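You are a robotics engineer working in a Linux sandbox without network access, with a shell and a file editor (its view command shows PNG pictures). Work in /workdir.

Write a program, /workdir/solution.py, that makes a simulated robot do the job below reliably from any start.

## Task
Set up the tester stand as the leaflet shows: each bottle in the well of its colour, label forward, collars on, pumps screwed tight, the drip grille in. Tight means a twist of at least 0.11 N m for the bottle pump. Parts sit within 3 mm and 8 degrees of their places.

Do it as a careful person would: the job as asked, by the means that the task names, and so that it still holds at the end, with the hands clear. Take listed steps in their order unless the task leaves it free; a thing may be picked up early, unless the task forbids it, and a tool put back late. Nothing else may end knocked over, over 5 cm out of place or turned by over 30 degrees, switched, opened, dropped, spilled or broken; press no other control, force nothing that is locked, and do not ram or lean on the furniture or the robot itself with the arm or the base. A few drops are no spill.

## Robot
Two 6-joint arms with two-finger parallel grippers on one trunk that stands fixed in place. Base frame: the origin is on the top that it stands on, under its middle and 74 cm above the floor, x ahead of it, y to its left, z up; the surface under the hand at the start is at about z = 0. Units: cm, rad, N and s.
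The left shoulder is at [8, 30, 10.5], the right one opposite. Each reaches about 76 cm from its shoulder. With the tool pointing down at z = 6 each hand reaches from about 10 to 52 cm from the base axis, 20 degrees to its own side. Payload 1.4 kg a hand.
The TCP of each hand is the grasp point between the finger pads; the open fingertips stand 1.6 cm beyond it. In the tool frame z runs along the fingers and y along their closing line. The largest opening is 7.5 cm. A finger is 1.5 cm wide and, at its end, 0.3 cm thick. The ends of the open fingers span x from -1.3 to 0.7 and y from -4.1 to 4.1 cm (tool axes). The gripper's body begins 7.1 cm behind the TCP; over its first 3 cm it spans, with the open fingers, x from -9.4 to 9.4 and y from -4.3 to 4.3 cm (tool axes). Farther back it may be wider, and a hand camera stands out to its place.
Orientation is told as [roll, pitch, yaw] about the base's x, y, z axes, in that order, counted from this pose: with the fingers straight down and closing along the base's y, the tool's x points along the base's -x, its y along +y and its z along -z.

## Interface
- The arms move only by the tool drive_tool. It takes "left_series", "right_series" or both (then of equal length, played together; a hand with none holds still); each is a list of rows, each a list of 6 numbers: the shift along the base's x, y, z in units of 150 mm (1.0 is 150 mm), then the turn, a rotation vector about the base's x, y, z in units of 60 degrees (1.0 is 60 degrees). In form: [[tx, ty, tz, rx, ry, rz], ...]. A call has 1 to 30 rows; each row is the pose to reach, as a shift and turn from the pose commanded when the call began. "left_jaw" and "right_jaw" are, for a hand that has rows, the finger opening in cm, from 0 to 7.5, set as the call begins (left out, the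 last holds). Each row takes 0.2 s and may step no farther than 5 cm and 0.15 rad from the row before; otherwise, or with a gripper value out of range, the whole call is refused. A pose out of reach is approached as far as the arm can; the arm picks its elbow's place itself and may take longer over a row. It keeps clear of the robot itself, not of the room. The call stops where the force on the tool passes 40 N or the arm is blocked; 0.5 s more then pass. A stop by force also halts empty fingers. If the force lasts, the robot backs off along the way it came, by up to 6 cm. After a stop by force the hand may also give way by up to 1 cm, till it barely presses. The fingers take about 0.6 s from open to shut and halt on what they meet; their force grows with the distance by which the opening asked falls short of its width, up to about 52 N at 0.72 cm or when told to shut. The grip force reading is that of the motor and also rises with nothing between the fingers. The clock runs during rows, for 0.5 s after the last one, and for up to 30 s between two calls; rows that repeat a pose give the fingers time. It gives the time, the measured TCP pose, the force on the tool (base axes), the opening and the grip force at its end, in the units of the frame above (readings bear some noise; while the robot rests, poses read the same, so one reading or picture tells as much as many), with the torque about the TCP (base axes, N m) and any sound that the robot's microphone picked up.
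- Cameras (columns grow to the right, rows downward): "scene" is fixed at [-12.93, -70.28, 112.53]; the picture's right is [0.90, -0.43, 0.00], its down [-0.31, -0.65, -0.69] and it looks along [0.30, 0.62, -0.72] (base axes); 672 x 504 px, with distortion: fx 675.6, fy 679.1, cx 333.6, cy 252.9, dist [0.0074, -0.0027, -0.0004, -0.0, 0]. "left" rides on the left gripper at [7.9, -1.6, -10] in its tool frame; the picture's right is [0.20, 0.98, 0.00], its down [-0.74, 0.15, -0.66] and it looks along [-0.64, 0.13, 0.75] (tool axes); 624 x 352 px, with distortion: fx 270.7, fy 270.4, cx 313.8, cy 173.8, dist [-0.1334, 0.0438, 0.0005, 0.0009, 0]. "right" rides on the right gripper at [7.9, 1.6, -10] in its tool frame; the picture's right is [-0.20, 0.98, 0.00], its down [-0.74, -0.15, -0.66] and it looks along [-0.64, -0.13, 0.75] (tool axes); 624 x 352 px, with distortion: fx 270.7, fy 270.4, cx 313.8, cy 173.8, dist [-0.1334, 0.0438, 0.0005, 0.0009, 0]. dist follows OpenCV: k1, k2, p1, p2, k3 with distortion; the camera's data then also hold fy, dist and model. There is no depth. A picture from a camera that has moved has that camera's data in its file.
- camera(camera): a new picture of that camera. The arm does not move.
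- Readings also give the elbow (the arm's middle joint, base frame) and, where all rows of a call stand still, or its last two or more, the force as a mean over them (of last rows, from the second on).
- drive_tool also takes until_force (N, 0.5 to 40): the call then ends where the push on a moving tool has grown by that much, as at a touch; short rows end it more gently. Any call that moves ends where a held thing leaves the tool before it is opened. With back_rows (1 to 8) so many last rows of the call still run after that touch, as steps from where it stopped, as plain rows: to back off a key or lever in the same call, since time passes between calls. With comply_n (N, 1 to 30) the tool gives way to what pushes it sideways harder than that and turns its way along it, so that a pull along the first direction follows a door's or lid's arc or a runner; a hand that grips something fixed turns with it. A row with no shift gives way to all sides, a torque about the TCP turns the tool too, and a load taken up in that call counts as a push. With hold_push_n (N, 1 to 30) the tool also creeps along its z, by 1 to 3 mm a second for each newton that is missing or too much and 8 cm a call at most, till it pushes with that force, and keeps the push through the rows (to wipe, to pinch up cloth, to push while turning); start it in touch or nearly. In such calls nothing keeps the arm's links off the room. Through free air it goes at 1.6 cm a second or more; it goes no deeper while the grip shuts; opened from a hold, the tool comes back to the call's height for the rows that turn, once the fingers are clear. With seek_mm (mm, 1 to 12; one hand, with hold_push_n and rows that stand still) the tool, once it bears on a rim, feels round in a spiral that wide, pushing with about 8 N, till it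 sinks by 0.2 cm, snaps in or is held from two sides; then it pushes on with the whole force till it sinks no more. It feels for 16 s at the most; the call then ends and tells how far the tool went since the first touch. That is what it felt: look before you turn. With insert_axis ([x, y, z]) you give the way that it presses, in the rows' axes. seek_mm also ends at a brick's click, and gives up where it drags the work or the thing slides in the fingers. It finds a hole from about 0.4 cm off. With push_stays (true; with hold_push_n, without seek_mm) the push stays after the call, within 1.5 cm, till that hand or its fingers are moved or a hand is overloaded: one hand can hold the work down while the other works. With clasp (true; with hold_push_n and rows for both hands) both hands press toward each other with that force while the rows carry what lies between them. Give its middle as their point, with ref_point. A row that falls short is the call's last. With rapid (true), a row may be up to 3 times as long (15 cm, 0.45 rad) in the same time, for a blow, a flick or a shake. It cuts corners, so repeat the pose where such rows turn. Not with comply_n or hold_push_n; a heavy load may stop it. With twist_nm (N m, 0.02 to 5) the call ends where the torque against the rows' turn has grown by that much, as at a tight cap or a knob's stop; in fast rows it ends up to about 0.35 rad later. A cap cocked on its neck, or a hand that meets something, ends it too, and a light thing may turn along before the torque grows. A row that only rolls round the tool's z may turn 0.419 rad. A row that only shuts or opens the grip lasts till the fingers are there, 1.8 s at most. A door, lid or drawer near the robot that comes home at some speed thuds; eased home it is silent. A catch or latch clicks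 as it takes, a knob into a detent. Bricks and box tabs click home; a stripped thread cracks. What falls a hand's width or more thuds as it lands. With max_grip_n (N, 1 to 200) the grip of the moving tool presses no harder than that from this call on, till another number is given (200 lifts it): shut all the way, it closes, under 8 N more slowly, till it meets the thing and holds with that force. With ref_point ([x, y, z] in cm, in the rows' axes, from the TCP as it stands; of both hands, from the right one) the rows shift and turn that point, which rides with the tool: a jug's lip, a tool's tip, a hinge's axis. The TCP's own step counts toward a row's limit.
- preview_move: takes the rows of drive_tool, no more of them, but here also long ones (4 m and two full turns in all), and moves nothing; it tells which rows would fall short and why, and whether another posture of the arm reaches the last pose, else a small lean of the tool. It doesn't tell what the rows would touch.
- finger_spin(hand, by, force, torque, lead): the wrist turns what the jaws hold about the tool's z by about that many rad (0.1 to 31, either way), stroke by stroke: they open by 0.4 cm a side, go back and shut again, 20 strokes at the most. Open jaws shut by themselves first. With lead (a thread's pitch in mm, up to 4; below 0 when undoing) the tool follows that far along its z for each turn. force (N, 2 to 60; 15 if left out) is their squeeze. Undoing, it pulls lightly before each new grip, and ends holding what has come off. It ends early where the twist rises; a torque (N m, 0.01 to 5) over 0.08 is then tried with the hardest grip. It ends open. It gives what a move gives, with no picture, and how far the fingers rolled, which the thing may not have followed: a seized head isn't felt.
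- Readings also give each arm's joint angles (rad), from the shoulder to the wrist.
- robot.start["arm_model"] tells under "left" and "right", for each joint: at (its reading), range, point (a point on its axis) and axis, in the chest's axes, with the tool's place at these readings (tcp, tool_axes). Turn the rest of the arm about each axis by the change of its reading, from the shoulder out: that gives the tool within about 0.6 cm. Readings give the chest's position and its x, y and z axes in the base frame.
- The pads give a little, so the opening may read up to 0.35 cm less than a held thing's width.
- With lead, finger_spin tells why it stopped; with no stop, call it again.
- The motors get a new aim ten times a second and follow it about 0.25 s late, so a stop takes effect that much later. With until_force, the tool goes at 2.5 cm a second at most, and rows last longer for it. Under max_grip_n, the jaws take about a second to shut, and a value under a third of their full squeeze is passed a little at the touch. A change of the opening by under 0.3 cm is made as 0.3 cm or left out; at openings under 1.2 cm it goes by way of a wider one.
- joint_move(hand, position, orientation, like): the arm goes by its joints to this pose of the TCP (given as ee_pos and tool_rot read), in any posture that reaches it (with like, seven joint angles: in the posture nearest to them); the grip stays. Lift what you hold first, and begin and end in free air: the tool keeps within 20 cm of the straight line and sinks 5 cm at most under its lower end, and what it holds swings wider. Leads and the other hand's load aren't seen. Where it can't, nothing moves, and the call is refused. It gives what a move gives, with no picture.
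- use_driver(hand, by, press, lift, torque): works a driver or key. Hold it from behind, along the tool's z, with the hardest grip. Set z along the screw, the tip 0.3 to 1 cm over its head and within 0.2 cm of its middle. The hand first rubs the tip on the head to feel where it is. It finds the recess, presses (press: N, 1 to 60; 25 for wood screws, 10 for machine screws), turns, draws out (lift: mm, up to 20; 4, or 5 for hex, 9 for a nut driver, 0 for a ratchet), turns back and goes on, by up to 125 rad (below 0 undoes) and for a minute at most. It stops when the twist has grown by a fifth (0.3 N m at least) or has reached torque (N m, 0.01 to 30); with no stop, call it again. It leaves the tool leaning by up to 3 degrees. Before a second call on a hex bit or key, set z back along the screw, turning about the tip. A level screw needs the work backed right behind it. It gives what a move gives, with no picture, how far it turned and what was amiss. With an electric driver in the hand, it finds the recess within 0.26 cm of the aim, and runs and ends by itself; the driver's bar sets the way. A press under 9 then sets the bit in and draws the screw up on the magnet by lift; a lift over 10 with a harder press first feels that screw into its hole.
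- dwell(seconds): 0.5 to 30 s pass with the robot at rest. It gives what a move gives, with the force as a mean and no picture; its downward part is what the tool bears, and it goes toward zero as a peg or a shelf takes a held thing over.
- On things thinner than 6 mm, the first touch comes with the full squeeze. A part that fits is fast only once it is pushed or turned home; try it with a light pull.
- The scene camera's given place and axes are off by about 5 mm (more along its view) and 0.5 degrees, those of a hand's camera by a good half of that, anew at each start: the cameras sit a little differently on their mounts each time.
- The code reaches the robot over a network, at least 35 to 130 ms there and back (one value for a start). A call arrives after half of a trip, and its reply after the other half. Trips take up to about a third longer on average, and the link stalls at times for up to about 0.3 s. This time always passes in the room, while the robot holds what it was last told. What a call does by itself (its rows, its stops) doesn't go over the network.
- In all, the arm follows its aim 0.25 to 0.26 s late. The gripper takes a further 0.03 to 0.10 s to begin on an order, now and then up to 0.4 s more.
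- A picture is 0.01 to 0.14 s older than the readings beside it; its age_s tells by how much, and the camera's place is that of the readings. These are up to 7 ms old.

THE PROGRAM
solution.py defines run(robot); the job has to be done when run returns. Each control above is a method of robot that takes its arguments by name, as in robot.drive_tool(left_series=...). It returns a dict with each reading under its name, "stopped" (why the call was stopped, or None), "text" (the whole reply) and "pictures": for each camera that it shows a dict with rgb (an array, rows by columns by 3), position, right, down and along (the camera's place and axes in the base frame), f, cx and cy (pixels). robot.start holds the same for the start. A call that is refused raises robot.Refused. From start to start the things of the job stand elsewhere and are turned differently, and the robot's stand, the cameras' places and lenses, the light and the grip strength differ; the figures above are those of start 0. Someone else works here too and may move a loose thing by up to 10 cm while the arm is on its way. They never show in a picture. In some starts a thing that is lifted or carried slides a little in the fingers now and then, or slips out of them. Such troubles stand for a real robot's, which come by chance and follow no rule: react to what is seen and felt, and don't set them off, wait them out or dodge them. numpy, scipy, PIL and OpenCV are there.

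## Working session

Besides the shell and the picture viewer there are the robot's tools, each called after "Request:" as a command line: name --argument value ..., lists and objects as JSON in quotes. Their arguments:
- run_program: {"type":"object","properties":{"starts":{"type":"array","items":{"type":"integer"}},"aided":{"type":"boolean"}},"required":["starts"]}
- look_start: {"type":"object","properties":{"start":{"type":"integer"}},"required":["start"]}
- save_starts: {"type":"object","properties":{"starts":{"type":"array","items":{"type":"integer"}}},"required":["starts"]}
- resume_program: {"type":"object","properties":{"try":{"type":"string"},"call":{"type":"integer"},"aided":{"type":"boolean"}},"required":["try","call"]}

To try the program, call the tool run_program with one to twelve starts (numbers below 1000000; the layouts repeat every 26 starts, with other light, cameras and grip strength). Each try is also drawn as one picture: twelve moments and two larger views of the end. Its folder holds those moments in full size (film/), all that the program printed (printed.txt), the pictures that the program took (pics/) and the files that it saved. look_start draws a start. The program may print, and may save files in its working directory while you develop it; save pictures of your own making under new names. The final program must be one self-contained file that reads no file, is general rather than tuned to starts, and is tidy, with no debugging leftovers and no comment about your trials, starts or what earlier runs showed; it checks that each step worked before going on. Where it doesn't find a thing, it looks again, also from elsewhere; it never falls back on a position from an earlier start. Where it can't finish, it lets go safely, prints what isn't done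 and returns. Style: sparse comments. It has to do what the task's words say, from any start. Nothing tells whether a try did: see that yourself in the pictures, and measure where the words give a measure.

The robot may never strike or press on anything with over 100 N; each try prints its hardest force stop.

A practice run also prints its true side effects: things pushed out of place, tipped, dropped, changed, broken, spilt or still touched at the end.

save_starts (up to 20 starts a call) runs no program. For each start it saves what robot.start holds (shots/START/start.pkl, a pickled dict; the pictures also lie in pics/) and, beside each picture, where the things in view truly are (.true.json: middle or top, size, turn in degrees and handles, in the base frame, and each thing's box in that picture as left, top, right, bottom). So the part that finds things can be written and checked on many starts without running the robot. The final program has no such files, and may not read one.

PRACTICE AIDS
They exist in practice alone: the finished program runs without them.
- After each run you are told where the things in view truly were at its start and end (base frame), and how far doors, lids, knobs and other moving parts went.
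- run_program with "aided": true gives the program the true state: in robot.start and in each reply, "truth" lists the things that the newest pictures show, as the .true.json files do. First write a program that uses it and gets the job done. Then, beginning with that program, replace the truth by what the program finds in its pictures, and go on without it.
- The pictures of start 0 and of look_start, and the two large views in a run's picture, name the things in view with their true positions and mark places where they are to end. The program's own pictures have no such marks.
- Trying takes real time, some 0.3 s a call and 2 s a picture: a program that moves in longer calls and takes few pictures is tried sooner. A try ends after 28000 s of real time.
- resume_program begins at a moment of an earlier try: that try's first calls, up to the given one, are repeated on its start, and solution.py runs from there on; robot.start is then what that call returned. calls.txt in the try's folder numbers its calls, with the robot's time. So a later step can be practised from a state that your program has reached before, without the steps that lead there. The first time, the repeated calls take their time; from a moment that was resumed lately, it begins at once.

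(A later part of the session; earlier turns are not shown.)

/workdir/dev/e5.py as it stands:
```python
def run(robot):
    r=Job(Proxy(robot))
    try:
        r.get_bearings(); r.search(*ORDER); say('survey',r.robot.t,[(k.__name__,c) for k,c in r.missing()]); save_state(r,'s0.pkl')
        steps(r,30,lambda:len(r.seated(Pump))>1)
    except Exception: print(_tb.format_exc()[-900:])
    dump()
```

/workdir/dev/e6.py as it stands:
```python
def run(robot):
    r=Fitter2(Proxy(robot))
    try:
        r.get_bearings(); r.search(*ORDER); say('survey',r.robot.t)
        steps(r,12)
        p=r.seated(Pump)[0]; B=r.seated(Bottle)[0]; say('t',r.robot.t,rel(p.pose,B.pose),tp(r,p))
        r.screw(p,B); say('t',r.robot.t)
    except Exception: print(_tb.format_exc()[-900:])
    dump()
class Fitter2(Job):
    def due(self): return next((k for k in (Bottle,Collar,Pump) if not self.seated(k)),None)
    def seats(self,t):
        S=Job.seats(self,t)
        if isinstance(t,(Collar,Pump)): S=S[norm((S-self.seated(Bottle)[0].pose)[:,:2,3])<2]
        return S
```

View /tmp/a.png

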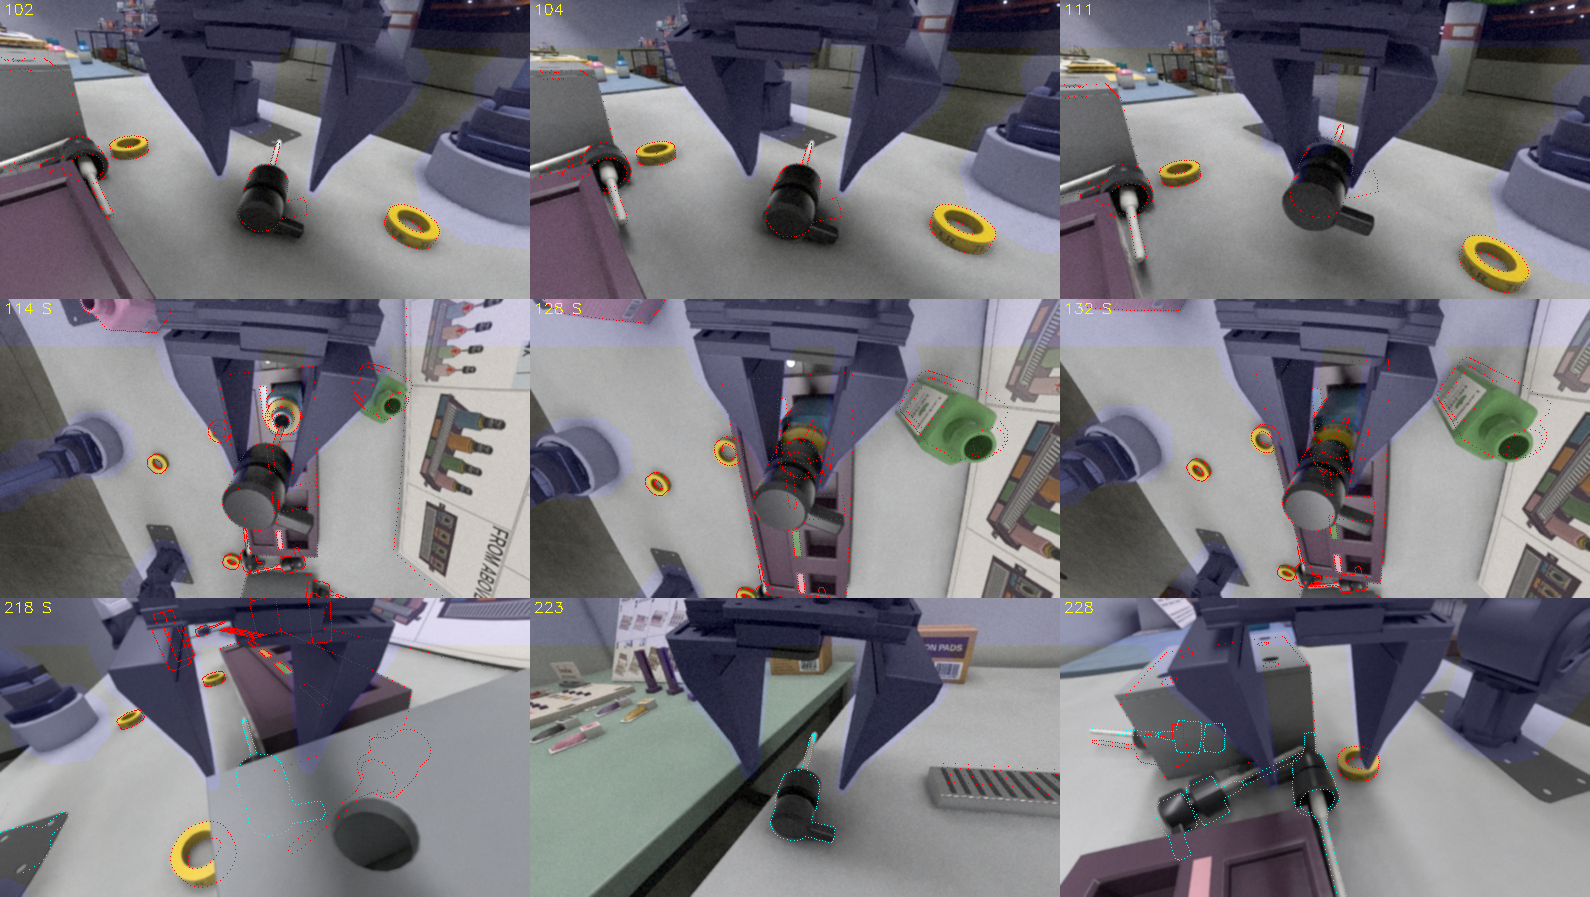

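```bash
cd /workdir/dev; ls -la; wc -l p*.py dv.py e5.py e6.py; cat mk.sh; cat p0.py p1.py
```

```text
total 401148
drwxr-xr-x 2 agent agent      4096 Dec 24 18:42 .
drwxr-xr-x 7 agent agent      4096 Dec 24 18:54 ..
-rw-r--r-- 1 agent agent       828 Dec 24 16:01 a1.py
-rw-r--r-- 1 agent agent      2145 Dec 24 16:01 a2.py
-rw-r--r-- 1 agent agent      1503 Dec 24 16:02 a3.py
-rw-r--r-- 1 agent agent      2103 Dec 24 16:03 a4.py
-rw-r--r-- 1 agent agent      2263 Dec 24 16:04 a4b.py
-rw-r--r-- 1 agent agent       679 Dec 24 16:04 a5.py
-rw-r--r-- 1 agent agent       776 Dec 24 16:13 a6.py
-rw-r--r-- 1 agent agent       664 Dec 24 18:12 b1.py
-rw-r--r-- 1 agent agent       858 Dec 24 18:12 b2.py
-rw-r--r-- 1 agent agent       456 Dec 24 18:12 b3.py
-rw-r--r-- 1 agent agent      2003 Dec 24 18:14 b4.py
-rw-r--r-- 1 agent agent      1093 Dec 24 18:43 b5.py
-rw-r--r-- 1 agent agent      1186 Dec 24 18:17 b6.py
-rw-r--r-- 1 agent agent       710 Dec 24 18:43 b7.py
-rw-r--r-- 1 agent agent      1253 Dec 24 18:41 b8.py
-rw-r--r-- 1 agent agent      1214 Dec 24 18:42 b9.py
-rw-r--r-- 1 agent agent      3349 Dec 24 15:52 ba0.py
-rw-r--r-- 1 agent agent      1745 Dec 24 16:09 c1.py
-rw-r--r-- 1 agent agent   2659968 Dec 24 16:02 cal.pkl
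-rw-r--r-- 1 agent agent 407687196 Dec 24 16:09 cal2.pkl
-rw-r--r-- 1 agent agent      1439 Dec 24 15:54 col.py
-rw-r--r-- 1 agent agent      1425 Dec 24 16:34 d1.py
-rw-r--r-- 1 agent agent      3367 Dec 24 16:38 d2.py
-rw-r--r-- 1 agent agent      4806 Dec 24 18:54 dv.py
-rw-r--r-- 1 agent agent      6954 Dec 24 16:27 e1.py
-rw-r--r-- 1 agent agent       473 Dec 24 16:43 e2.py
-rw-r--r-- 1 agent agent      2821 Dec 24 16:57 e3.py
-rw-r--r-- 1 agent agent      2128 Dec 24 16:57 e4.py
-rw-r--r-- 1 agent agent       294 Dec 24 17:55 e5.py
-rw-r--r-- 1 agent agent       618 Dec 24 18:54 e6.py
-rw-r--r-- 1 agent agent       255 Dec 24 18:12 ed.py
-rw-r--r-- 1 agent agent      1029 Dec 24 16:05 f1.py
-rw-r--r-- 1 agent agent      3057 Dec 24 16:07 f2.py
-rw-r--r-- 1 agent agent     16892 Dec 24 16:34 fix.pkl
-rw-r--r-- 1 agent agent      1401 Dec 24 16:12 g1.py
-rw-r--r-- 1 agent agent       859 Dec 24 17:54 g2.py
-rw-r--r-- 1 agent agent       774 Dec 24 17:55 g3.py
-rw-r--r-- 1 agent agent       463 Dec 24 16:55 k1.py
-rw-r--r-- 1 agent agent       930 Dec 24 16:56 k2.py
-rw-r--r-- 1 agent agent       819 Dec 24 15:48 kin0.py
-rw-r--r-- 1 agent agent      2766 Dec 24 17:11 lib.py
-rw-r--r-- 1 agent agent       998 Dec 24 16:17 m1.py
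-rw-r--r-- 1 agent agent      1817 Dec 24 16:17 m2.py
-rw-r--r-- 1 agent agent      1201 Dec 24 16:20 m3.py
-rw-r--r-- 1 agent agent      1407 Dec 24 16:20 m4.py
-rw-r--r-- 1 agent agent       644 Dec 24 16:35 m5.py
-rwxr-xr-x 1 agent agent       219 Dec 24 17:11 mk.sh
-rw-r--r-- 1 agent agent       715 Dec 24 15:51 mont.py
-rw-r--r-- 1 agent agent       617 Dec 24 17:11 o1.py
-rw-r--r-- 1 agent agent       746 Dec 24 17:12 o2.py
-rw-r--r-- 1 agent agent      5971 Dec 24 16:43 p0.py
-rw-r--r-- 1 agent agent     16040 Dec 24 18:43 p1.py
-rw-r--r-- 1 agent agent     14643 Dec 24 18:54 p2.py
-rw-r--r-- 1 agent agent      6280 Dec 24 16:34 p3.py
-rw-r--r-- 1 agent agent     11421 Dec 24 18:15 p4.py
-rw-r--r-- 1 agent agent     12092 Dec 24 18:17 p5.py
-rw-r--r-- 1 agent agent      9800 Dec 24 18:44 p6.py
-rw-r--r-- 1 agent agent     17522 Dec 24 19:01 p7.py
-rw-r--r-- 1 agent agent      7650 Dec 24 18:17 p8.py
-rw-r--r-- 1 agent agent      6384 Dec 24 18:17 p9.py
-rw-r--r-- 1 agent agent      6604 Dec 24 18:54 pa.py
-rw-r--r-- 1 agent agent      5145 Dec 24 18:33 pb.py
-rw-r--r-- 1 agent agent       984 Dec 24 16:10 s1.py
-rw-r--r-- 1 agent agent      2697 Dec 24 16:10 s2.py
-rw-r--r-- 1 agent agent       624 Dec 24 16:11 s3.py
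-rw-r--r-- 1 agent agent      4334 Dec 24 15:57 stands.pkl
-rw-r--r-- 1 agent agent       894 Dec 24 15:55 t1.py
-rw-r--r-- 1 agent agent      2192 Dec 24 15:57 t2.py
-rw-r--r-- 1 agent agent      1128 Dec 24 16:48 tr.py
-rw-r--r-- 1 agent agent      2777 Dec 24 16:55 u.py
-rw-r--r-- 1 agent agent      1581 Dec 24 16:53 v.py
-rw-r--r-- 1 agent agent      1221 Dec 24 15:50 x0.py
-rw-r--r-- 1 agent agent      1632 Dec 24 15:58 x1.py
   190 p0.py
   315 p1.py
   324 p2.py
   118 p3.py
   237 p4.py
   200 p5.py
   177 p6.py
   293 p7.py
   133 p8.py
   119 p9.py
   119 pa.py
   104 pb.py
    66 dv.py
     7 e5.py
    15 e6.py
  2417 total
#!/bin/sh
cd /workdir/dev; cat p[0-9a-c].py > ../solution.py; for f in "$@"; do echo >> ../solution.py; echo >> ../solution.py; cat $f >> ../solution.py; done; python -m py_compile ../solution.py; rm -rf ../__pycache__
"""Sets up the tester stand: grille, bottles, collars and pumps, in the leaflet's order.

Lengths are in cm, angles in rad; a pose is a 4 x 4 matrix in the base frame.
"""
import itertools
import math
from collections import namedtuple
from functools import cached_property

import cv2
import numpy as np
from scipy import ndimage
from scipy.sparse.csgraph import dijkstra
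from scipy.spatial.distance import cdist
from scipy.spatial.transform import Rotation

PI = math.pi
DEG = PI / 180
EX, EY, EZ = np.eye(3)
HANDS = ("left", "right")


# ---------------------------------------------------------------- geometry

def norm(v):
    return np.linalg.norm(v, axis=-1)


def unit(v):
    v = np.asarray(v, float)
    return v / np.maximum(norm(v), 1e-9)[..., None]


def wrap(angle):
    return (angle + PI) % (2 * PI) - PI


def rot(vector):
    return Rotation.from_rotvec(vector).as_matrix()


def rotvec(matrix):
    return Rotation.from_matrix(matrix[..., :3, :3]).as_rotvec()


def pose(position=(0, 0, 0), axes=np.eye(3)):
    position, axes = np.asarray(position, float), np.asarray(axes, float)
    out = np.zeros(np.broadcast_shapes(position.shape[:-1], axes.shape[:-2]) + (4, 4))
    out[..., :3, :3], out[..., :3, 3], out[..., 3, 3] = axes, position, 1
    return out


def flat(x, y, yaw=0.0, z=0.0):
    return pose((x, y, z), rot(EZ * yaw))


def inv(t):
    back = np.swapaxes(t[..., :3, :3], -1, -2)
    return pose(-(back @ t[..., :3, 3:])[..., 0], back)


def carry(t, points):
    return np.asarray(points, float) @ np.swapaxes(t[..., :3, :3], -1, -2) + t[..., None, :3, 3]


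def point(t, p):
    return t[..., :3, :3] @ np.asarray(p, float) + t[..., :3, 3]


def yaw_of(t):
    return math.atan2(t[1, 0], t[0, 0])


def angle_between(a, b):
    return np.arccos(np.clip(np.sum(unit(a) * unit(b), -1), -1, 1))


def axes_from(z, x):
    z = unit(z)
    y = unit(np.cross(z, x))
    return np.stack([np.cross(y, z), y, z + 0 * y], -1)


def shifted(t, shift):
    return pose(t[..., :3, 3] + shift, t[..., :3, :3])


def turned(t, vector, about):
    r = rot(vector)
    return pose(about - r @ np.asarray(about, float), r) @ t


def nudged(t, step):
    """The pose moved by step: a shift and a turn in its own axes."""
    return t @ pose(step[:3], rot(step[3:]))


def step_between(a, b):
    d = inv(a) @ b
    return np.concatenate([d[..., :3, 3], rotvec(d)], -1)


def blend(a, b, shares):
    shares = np.asarray(shares, float)[:, None]
    turn = rotvec(b[:3, :3] @ a[:3, :3].T)
    return pose(a[:3, 3] + shares * (b[:3, 3] - a[:3, 3]), rot(shares * turn) @ a[:3, :3])


def grid(*axes):
    return np.stack(np.meshgrid(*axes, indexing="ij"), -1).reshape(-1, len(axes)).astype(float)


def circle(radius, z, count=24):
    a = np.arange(count) * 2 * PI / count
    return np.stack([radius * np.cos(a), radius * np.sin(a), z + 0 * a], -1)


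# ---------------------------------------------------------------- kinematics

TOOL_DOWN = np.diag([-1.0, 1.0, -1.0])
FLANGE_TO_TOOL = pose((16.63, 0, -4.4), [[0, 0, 1], [0, 1, 0], [-1, 0, 0]])
UPPER_ARM, FOREARM, WRIST = 26.4, (24.5, 6.0), 7.4
BASES = {"left": np.array([6.0, 30.0, 10.5]), "right": np.array([6.0, -30.0, 10.5])}
LOWER = np.array([-2.58, -1.536, 0.035, -1.536, -1.536, -2.059])
UPPER = np.array([2.58, 2.059, 3.054, 1.536, 1.536, 2.059])


def joints_read(hand, angles):
    """Readings as (swing, shoulder, elbow, pitch, side, roll), the same senses for both arms."""
    side = 1 if hand == "right" else -1
    a = angles
    return np.array([side * a[0], a[1], a[3], a[4], side * (PI / 2 - a[5]), side * a[6]])


def hinge(axis, angle, position=(0, 0, 0)):
    i, j = (axis + 1) % 3, (axis + 2) % 3
    out = np.zeros(np.shape(angle) + (4, 4))
    out[..., i, i] = out[..., j, j] = np.cos(angle)
    out[..., j, i], out[..., i, j] = np.sin(angle), -np.sin(angle)
    out[..., axis, axis] = out[..., 3, 3] = 1
    out[..., :3, 3] = position
    return out


def links(hand, q):
    """The poses of the six links and of the tool."""
    q = np.moveaxis(np.asarray(q, float), -1, 0)
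    out = [hinge(2, q[0], BASES[hand])]
    for step in (hinge(1, q[1], (2, 0, 0)), hinge(1, q[2] - PI / 2, (0, 0, UPPER_ARM)),
                 hinge(1, q[3], (FOREARM[0], 0, FOREARM[1])), hinge(2, q[4], (WRIST, 0, 0)),
                 hinge(0, q[5]), FLANGE_TO_TOOL):
        out.append(out[-1] @ step)
    return out


def forward(hand, q):
    return links(hand, q)[-1]


def inverse(hand, tool, zeros=0.0):
    """Joint angles for tool poses, and how far they stay inside their ranges (below 0: out of reach)."""
    flange = tool @ inv(FLANGE_TO_TOOL)
    w = flange[..., :3, 3] - BASES[hand]
    swing = np.arctan2(w[..., 1], w[..., 0])
    r = (hinge(2, -swing) @ flange)[..., :3, :3]
    side = np.arcsin(np.clip(r[..., 1, 0], -1, 1))
    pitch = np.arctan2(-r[..., 2, 0], r[..., 0, 0])
    roll = np.arctan2(-r[..., 1, 2], r[..., 1, 1])
    out = np.hypot(w[..., 0], w[..., 1]) - 2 - WRIST * np.cos(pitch)
    up = w[..., 2] + WRIST * np.sin(pitch)
    fore, crook = math.hypot(*FOREARM), math.atan2(FOREARM[1], FOREARM[0])
    cosine = (out ** 2 + up ** 2 - UPPER_ARM ** 2 - fore ** 2) / (2 * UPPER_ARM * fore)
    bend = np.arccos(np.clip(cosine, -1, 1))
    shoulder = np.arctan2(out, up) - np.arctan2(fore * np.sin(bend), UPPER_ARM + fore * np.cos(bend))
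    elbow = bend + crook
    q = np.stack([swing, shoulder, elbow, pitch - shoulder - elbow + PI / 2, side, roll], -1)
    return q, np.minimum(slack(q - zeros), 0.5 * (bend - 0.35))


def slack(q):
    return np.minimum(q - LOWER, UPPER - q).min(-1)


def jacobian(hand, q):
    """The tool's step in its own axes for a small turn of each joint."""
    frames = links(hand, q)
    tool = frames[-1]
    axes = np.array([f[:3, i] for f, i in zip(frames, (2, 1, 1, 1, 2, 0))])
    levers = tool[:3, 3] - np.array([f[:3, 3] for f in frames[:6]])
    return np.vstack([(np.cross(axes, levers) @ tool[:3, :3]).T, (axes @ tool[:3, :3]).T])


# ---------------------------------------------------------------- pictures

# hue and its spread in degrees, least saturation, least brightness
PAINTS = {"purple": (44, 17, 0.13, 0.05), "pink": (10, 16, 0.13, 0.4), "orange": (-61, 12, 0.42, 0.3),
          "yellow": (-82, 9, 0.36, 0.35), "green": (-128, 18, 0.26, 0.2), "blue": (150, 18, 0.22, 0.2)}
COLOURS = ("blue", "orange", "green", "pink")


def ramp(x, width):
    return np.clip(0.5 + x / width, 0, 1)


def sample(image, uv, outside=0.0):
    uv = np.asarray(uv, np.float32)
    flat_uv = uv.reshape(-1, 2)
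    count = len(flat_uv)
    padded = np.zeros((count // 1024 + 1, 1024, 2), np.float32)
    padded.reshape(-1, 2)[:count] = flat_uv
    out = cv2.remap(image, padded, None, cv2.INTER_LINEAR, borderValue=(outside,) * 3)
    return out.reshape((-1,) + image.shape[2:])[:count].reshape(uv.shape[:-1] + image.shape[2:])


class Picture:
    """A camera picture, balanced so that the table is a grey of brightness 1."""

    def __init__(self, data, camera="scene", cast=None):
        self.raw, self.camera = np.asarray(data["rgb"]), camera
        u, _, v = np.linalg.svd(np.array([data["right"], data["down"], data["along"]], float).T)
        self.given = pose(data["position"], u @ v)
        self.pose, self.q, self.width, self.tool = self.given, np.zeros(6), 0.0, None
        self.focal = np.array([data["f"], data.get("fy", data["f"])], float)
        self.centre = np.array([data["cx"], data["cy"]], float) - 0.5
        self.dist = np.array(data.get("dist", np.zeros(5)), float)
        self.hidden = np.zeros(self.raw.shape[:2], np.float32)
        self.cast, self.masks = cast, {}

    def lens(self, local):
        depth = np.maximum(local[..., 2], 0.5)
        x, y = np.clip(local[..., 0] / depth, -3, 3), np.clip(local[..., 1] / depth, -3, 3)
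        k1, k2, p1, p2, k3 = self.dist
        r = x * x + y * y
        g = 1 + r * (k1 + r * (k2 + r * k3))
        uv = np.stack([x * g + 2 * p1 * x * y + p2 * (r + 2 * x * x),
                       y * g + p1 * (r + 2 * y * y) + 2 * p2 * x * y], -1) * self.focal + self.centre
        return np.where(local[..., 2:] > 0.5, uv, -1e3)

    def project(self, points):
        return self.lens((np.asarray(points, float) - self.pose[:3, 3]) @ self.pose[:3, :3])

    def rays(self, uv):
        (fx, fy), (cx, cy) = self.focal, self.centre
        xy = cv2.undistortPoints(np.asarray(uv, float).reshape(-1, 1, 2),
                                 np.array([[fx, 0, cx], [0, fy, cy], [0, 0, 1]]), self.dist)[:, 0]
        return unit(np.c_[xy, np.ones(len(xy))] @ self.pose[:3, :3].T)

    def on_level(self, uv, z):
        rays = self.rays(uv)
        return self.pose[:3, 3] + rays * ((z - self.pose[2, 3]) / np.minimum(rays[:, 2], -1e-3))[:, None]

    def scale(self, points):
        """Pixels to a centimetre there."""
        way = points - self.pose[:3, 3]
        return self.focal[0] / norm(way) / np.maximum(unit(way) @ self.pose[:3, 2], 0.6) ** 0.8

    def shows(self, uv):
        return sample(self.hidden, uv, 1.0) < 0.01

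    def hide(self, points, margin, mask=None):
        local, mask = carry(inv(self.pose), points), self.hidden if mask is None else mask
        local = local[local[:, 2] > np.maximum(0.6, 0.45 * norm(local[:, :2]))]
        if len(local) >= 3:
            hull = cv2.convexHull(self.lens(local).round().astype(np.int32))
            cv2.fillConvexPoly(mask, hull, 1.0)
            cv2.polylines(mask, [hull], True, 1.0, 2 * margin + 1)

    def hide_balls(self, balls, margin):
        for ball in balls:
            across = axes_from(ball[:3] - self.pose[:3, 3], EX + 0.3 * EY)
            if angle_between(across[:, 2], self.pose[:3, 2]) < 1.2:
                self.hide(ball[:3] + circle(1.08 * ball[3], 0, 8) @ across.T, margin)

    @cached_property
    def white(self):
        soft = cv2.blur(self.raw, (5, 5)).astype(np.float32)
        uv = self.project(grid(np.arange(8, 56, 1.0), np.arange(-50, 50, 1.0), [0]))
        for pixels in (sample(soft, uv[self.shows(uv)]), soft[::4, ::4].reshape(-1, 3)):
            cast = np.array([1.02, 1.0, 0.94]) if self.cast is None else self.cast
            level = pixels / cast + 1
            grey = pixels[(level.max(1) < 1.17 * level.min(1)) & (pixels[:, 1] > 75)]
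            if len(grey) > 100:
                return np.median(grey, 0) if self.cast is None else np.median(grey[:, 1]) * cast
        return 135 * cast

    @cached_property
    def rgb(self):
        return cv2.GaussianBlur((self.raw / self.white).astype(np.float32), (0, 0), 0.6)

    @cached_property
    def light(self):
        return self.rgb.mean(2)

    def tint(self, haze):
        """Hue and saturation; more haze leaves dark pixels less of their colour."""
        log = np.log(cv2.GaussianBlur(self.rgb, (0, 0), 0.5) + haze)
        a, b = log[..., 0] - log[..., 1], log[..., 2] - log[..., 1]
        return np.arctan2(b, a) / DEG, np.hypot(a, b)

    @cached_property
    def chroma(self):
        return self.tint(0.046)

    def mask(self, paint):
        """How surely each pixel has this paint, from 0 to 1."""
        if paint not in self.masks:
            self.masks[paint] = self.classify(paint).astype(np.float32)
        return self.masks[paint]

    def classify(self, paint):
        hue, saturation = self.tint(0.012) if paint.startswith("any") else self.chroma
        if paint.split()[-1] in PAINTS:
            middle, spread, least, dimmest = PAINTS[paint.split()[-1]]
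            off = np.abs((hue - middle + 180) % 360 - 180)
            pure = ramp(spread - off, 8) * ramp(saturation - least, 0.6 * least)
            if paint.startswith("any"):
                return 0.5 * pure + 0.5 * ramp(spread + 6 - off, 12) * ramp(saturation - 0.45 * least - 0.008 / (self.light + 0.01), 0.4 * least)
            return pure * ramp(self.rgb.max(2) - dimmest, 0.5 * dimmest)
        if paint == "tag":
            return np.max([self.mask(c) for c in COLOURS], 0) * ramp(self.light - 0.5, 0.2)
        if paint == "black":
            return ramp(0.5 - self.light, 0.3) * ramp(0.22 - saturation, 0.14)
        if paint == "dark":
            return ramp(0.6 - self.light, 0.7)
        if paint in ("shade", "shine"):
            return np.log(self.light + 0.05) * (1.5 if paint == "shine" else -1.1)
        if paint == "white":
            size = 9 if self.camera == "scene" else 21
            floor = cv2.morphologyEx(self.light, cv2.MORPH_OPEN, np.ones((size, size)))
            return ramp(self.light - floor - 0.13, 0.2) * ramp(self.light - 0.9, 0.3) * ramp(0.16 - saturation, 0.1)
        if paint == "grey":
            return ramp(0.8 - self.light, 0.3) * ramp(self.light - 0.35, 0.15) * ramp(0.17 - saturation, 0.1)
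        if paint == "table":
            return ramp(0.3 - np.abs(self.light - 1.02), 0.1) * ramp(0.11 - saturation, 0.04)
        raise KeyError(paint)


# ---------------------------------------------------------------- fitting shapes to pictures

class Covers:
    """Solids that hide what lies behind them."""

    def __init__(self, solids):
        self.back = inv(np.array([s.frame for s in solids]).reshape(-1, 4, 4))
        self.half = np.array([s.half - 0.1 * s.radius * (EX + EY) + 0.15 for s in solids]).reshape(-1, 1, 3)

    def block(self, eye, points):
        start = carry(self.back, [eye])
        way = carry(self.back, points - 0.45 * unit(points - eye)) - start + 1e-9
        a, b = (-self.half - start) / way, (self.half - start) / way
        enter, leave = np.minimum(a, b).max(2), np.maximum(a, b).min(2)
        return ((enter < leave) & (enter < 1) & (leave > 0)).any(0)


class Edges:
    """Points on a shape's edges as one camera sees them, with the paint on their inner side."""

    def __init__(self, picture, view):
        self.picture, self.view = picture, view
        self.eye = inv(view)[:3, 3]
        self.parts = []

    def pixels(self, points):
        return self.picture.lens(np.asarray(points, float) @ self.view[:3, :3].T + self.view[:3, 3])

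    def hull(self, cloud):
        cloud = np.asarray(cloud, float)
        local = carry(self.view, cloud)
        xy = local[:, :2] / np.maximum(local[:, 2:], 0.5)
        return cloud[cv2.convexHull((300 * xy).astype(np.float32), returnPoints=False)[:, 0]]

    def within(self, corners, uv, margin=0.0):
        ends = self.pixels(corners)
        along = unit(np.roll(ends, -1, 0) - ends)
        offset = uv[:, None] - ends
        depth = along[:, 0] * offset[..., 1] - along[:, 1] * offset[..., 0]
        return (depth >= -margin).all(1)

    def outline(self, cloud, paint, spacing=0.4, behind=(), inside=(), hole=False, keep=None, weight=1.0):
        """The outline of a convex piece, where the pieces in behind don't cover it."""
        corners = self.hull(cloud)
        sides = np.roll(corners, -1, 0) - corners
        ends = np.cumsum(norm(sides))
        at = np.arange(0.5 * spacing, ends[-1], spacing)
        k = np.searchsorted(ends, at)
        along = unit(sides[k])
        points = corners[k] + sides[k] - along * (ends[k] - at)[:, None]
        uv = self.pixels(points)
        tangent = unit(self.pixels(points + 0.05 * along) - uv)
        normals = np.c_[tangent[:, 1], -tangent[:, 0]] * (-1 if hole else 1)
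        good = np.ones(len(points), bool) if keep is None else keep(points)
        for other in behind:
            good &= ~self.within(self.hull(other), uv, 1.0)
        for other in inside:
            good &= self.within(self.hull(other), uv)
        self.parts.append((paint, points[good], normals[good], weight))

    def line(self, start, end, inner, paint, spacing=0.4, weight=1.0):
        """A straight edge; inner is any point on its painted side."""
        start, end = np.asarray(start, float), np.asarray(end, float)
        count = max(1, round(norm(end - start) / spacing))
        points = start + (end - start) * ((np.arange(count) + 0.5) / count)[:, None]
        uv = self.pixels(points)
        tangent = unit(self.pixels(points + 0.05 * unit(end - start)) - uv)
        normals = np.c_[tangent[:, 1], -tangent[:, 0]]
        side = np.sign(np.sum(normals * (uv - self.pixels(points + 0.05 * unit(inner - points))), 1))
        self.parts.append((paint, points, normals * side[:, None], weight))

    def rectangles(self, centres, x, y, paint):
        """Level rectangles with half sizes x and y."""
        marks = np.r_[grid([-x, x], [-0.6 * y, 0, 0.6 * y], [0]), grid([0], [-y, y], [0])]
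        outward = np.tile(np.r_[np.repeat([-EX, EX], 3, 0), [-EY, EY]], (len(centres), 1))
        points = (centres[:, None] + marks).reshape(-1, 3)
        uv = self.pixels(points)
        tangent = unit(self.pixels(points + 0.05 * np.cross(outward, EZ)) - uv)
        normals = np.c_[tangent[:, 1], -tangent[:, 0]]
        normals *= np.sign(np.sum(normals * (self.pixels(points + 0.05 * outward) - uv), 1))[:, None]
        for ends in (False, True):
            pick = (outward[:, 1] != 0) == ends
            self.parts.append((paint, points[pick], normals[pick], 2.0 if ends else 0.5))

    def include(self, draw, place, weight, visible):
        """The edges of another shape that stands at that place, as far as visible(eye, points) lets them through."""
        other = Edges(self.picture, self.view @ place)
        draw(other)
        for paint, points, normals, own in other.parts:
            good = visible(self.eye, carry(place, points))
            self.parts.append((paint, carry(place, points)[good], normals[good], own * weight))

    def search(self, reach, covers=None):
        """Looks across each edge for where it is in the picture: points, normals, pixels, weights."""
        t = np.arange(-reach - 2, reach + 2.01, 0.5)
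        found, self.expected, self.total = [], 0.0, 0.0
        for paint, points, normals, weight in self.parts:
            self.total += weight * len(points)
            uv = self.pixels(points)
            good = self.picture.shows(uv + 2 * normals) & self.picture.shows(uv - 2 * normals)
            if covers and good.any():
                good &= ~covers.block(self.picture.pose[:3, 3], carry(self.picture.pose @ self.view, points))
            if not good.any():
                continue
            points, normals, uv = points[good], normals[good], uv[good]
            self.expected += weight * len(points)
            line = uv[:, None] + normals[:, None] * t[:, None]
            rgb, member = sample(self.picture.rgb, line), sample(self.picture.mask(paint), line)
            clear = self.picture.shows(line)
            slope = norm(rgb[:, 2:] - rgb[:, :-2])
            change = np.clip(member[:, :-8] - member[:, 8:], 0, 1) * (clear[:, :-8] & clear[:, 8:])
            peak = (slope[:, 3:-3] >= slope[:, 2:-4]) & (slope[:, 3:-3] >= slope[:, 4:-2])
            score = peak * change * np.sqrt(slope[:, 3:-3]) * np.exp(-0.5 * (t[4:-4] / reach) ** 2)
            k, row = score.argmax(1), np.arange(len(uv))
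            before, top, after = slope[row, k + 2], slope[row, k + 3], slope[row, k + 4]
            fine = 0.25 * (after - before) / np.maximum(2 * top - before - after, 1e-6)
            sure = np.clip(2.5 * change[row, k] - 0.25, 0, 1) * np.clip(top / 0.05, 0, 1) * peak[row, k]
            found.append((points, normals, uv + normals * (t[k + 4] + np.clip(fine, -0.5, 0.5))[:, None],
                          sure * weight))
        return [np.concatenate(column) for column in zip(*found)]


def displaced(t, d):
    """The pose shifted, and turned about its own origin, in the base's axes."""
    return pose(t[:3, 3] + d[:3], rot(d[3:]) @ t[:3, :3])


def displacement(a, b):
    turn = rotvec(b[..., :3, :3] @ np.swapaxes(a[..., :3, :3], -1, -2))
    return np.concatenate([b[..., :3, 3] - a[..., :3, 3], turn], -1)


class Fit:
    """A shape's pose, drawn to its edges in the pictures and held back by a prior."""

    def __init__(self, draw, start, pictures, spread, reaches, prior=None, covers=None):
        spread = np.asarray(spread, float)
        stiffness = np.linalg.inv(np.diag(spread ** 2) if spread.ndim == 1 else spread)
        prior = start if prior is None else prior
        self.pose = start
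        for reach in reaches:
            matches, self.expected, total = [], 0.0, 0.0
            for picture in pictures:
                edges = Edges(picture, inv(picture.pose) @ self.pose)
                draw(edges)
                found = edges.search(reach, covers)
                self.expected, total = self.expected + edges.expected, total + edges.total
                if found:
                    matches.append((picture, *found))
            for _ in range(3):
                self.information, pull, self.support = np.zeros((6, 6)), np.zeros(6), 0.0
                for picture, points, normals, targets, weights in matches:
                    lever = points @ self.pose[:3, :3].T
                    uv = picture.project(lever + self.pose[:3, 3] + 0.01 * np.eye(4)[:, None, 1:])
                    miss = np.sum((uv[0] - targets) * normals, 1)
                    slope = np.sum((uv[1:] - uv[0]) * normals, 2).T / 0.01
                    rows = np.c_[slope, np.cross(lever, slope)]
                    grain = np.maximum(0.9, 0.065 * picture.scale(lever + self.pose[:3, 3]))
                    scale = np.maximum(0.9 * grain, reach / 3)
                    trust = weights / (1 + (miss / scale) ** 2) / scale ** 2
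                    self.information += rows.T @ (rows * trust[:, None])
                    pull += rows.T @ (trust * miss)
                    self.support += np.sum(weights * np.exp(-0.5 * (miss / grain) ** 2))
                off = displacement(prior, self.pose)
                self.pose = displaced(self.pose, -np.linalg.solve(self.information + stiffness, pull + stiffness @ off))
        self.quality, self.share = self.support / max(self.expected, 1.0), self.expected / max(total, 1.0)
        self.covariance = np.linalg.inv(self.information + stiffness)
        self.strain = math.sqrt(off @ stiffness @ off)
```

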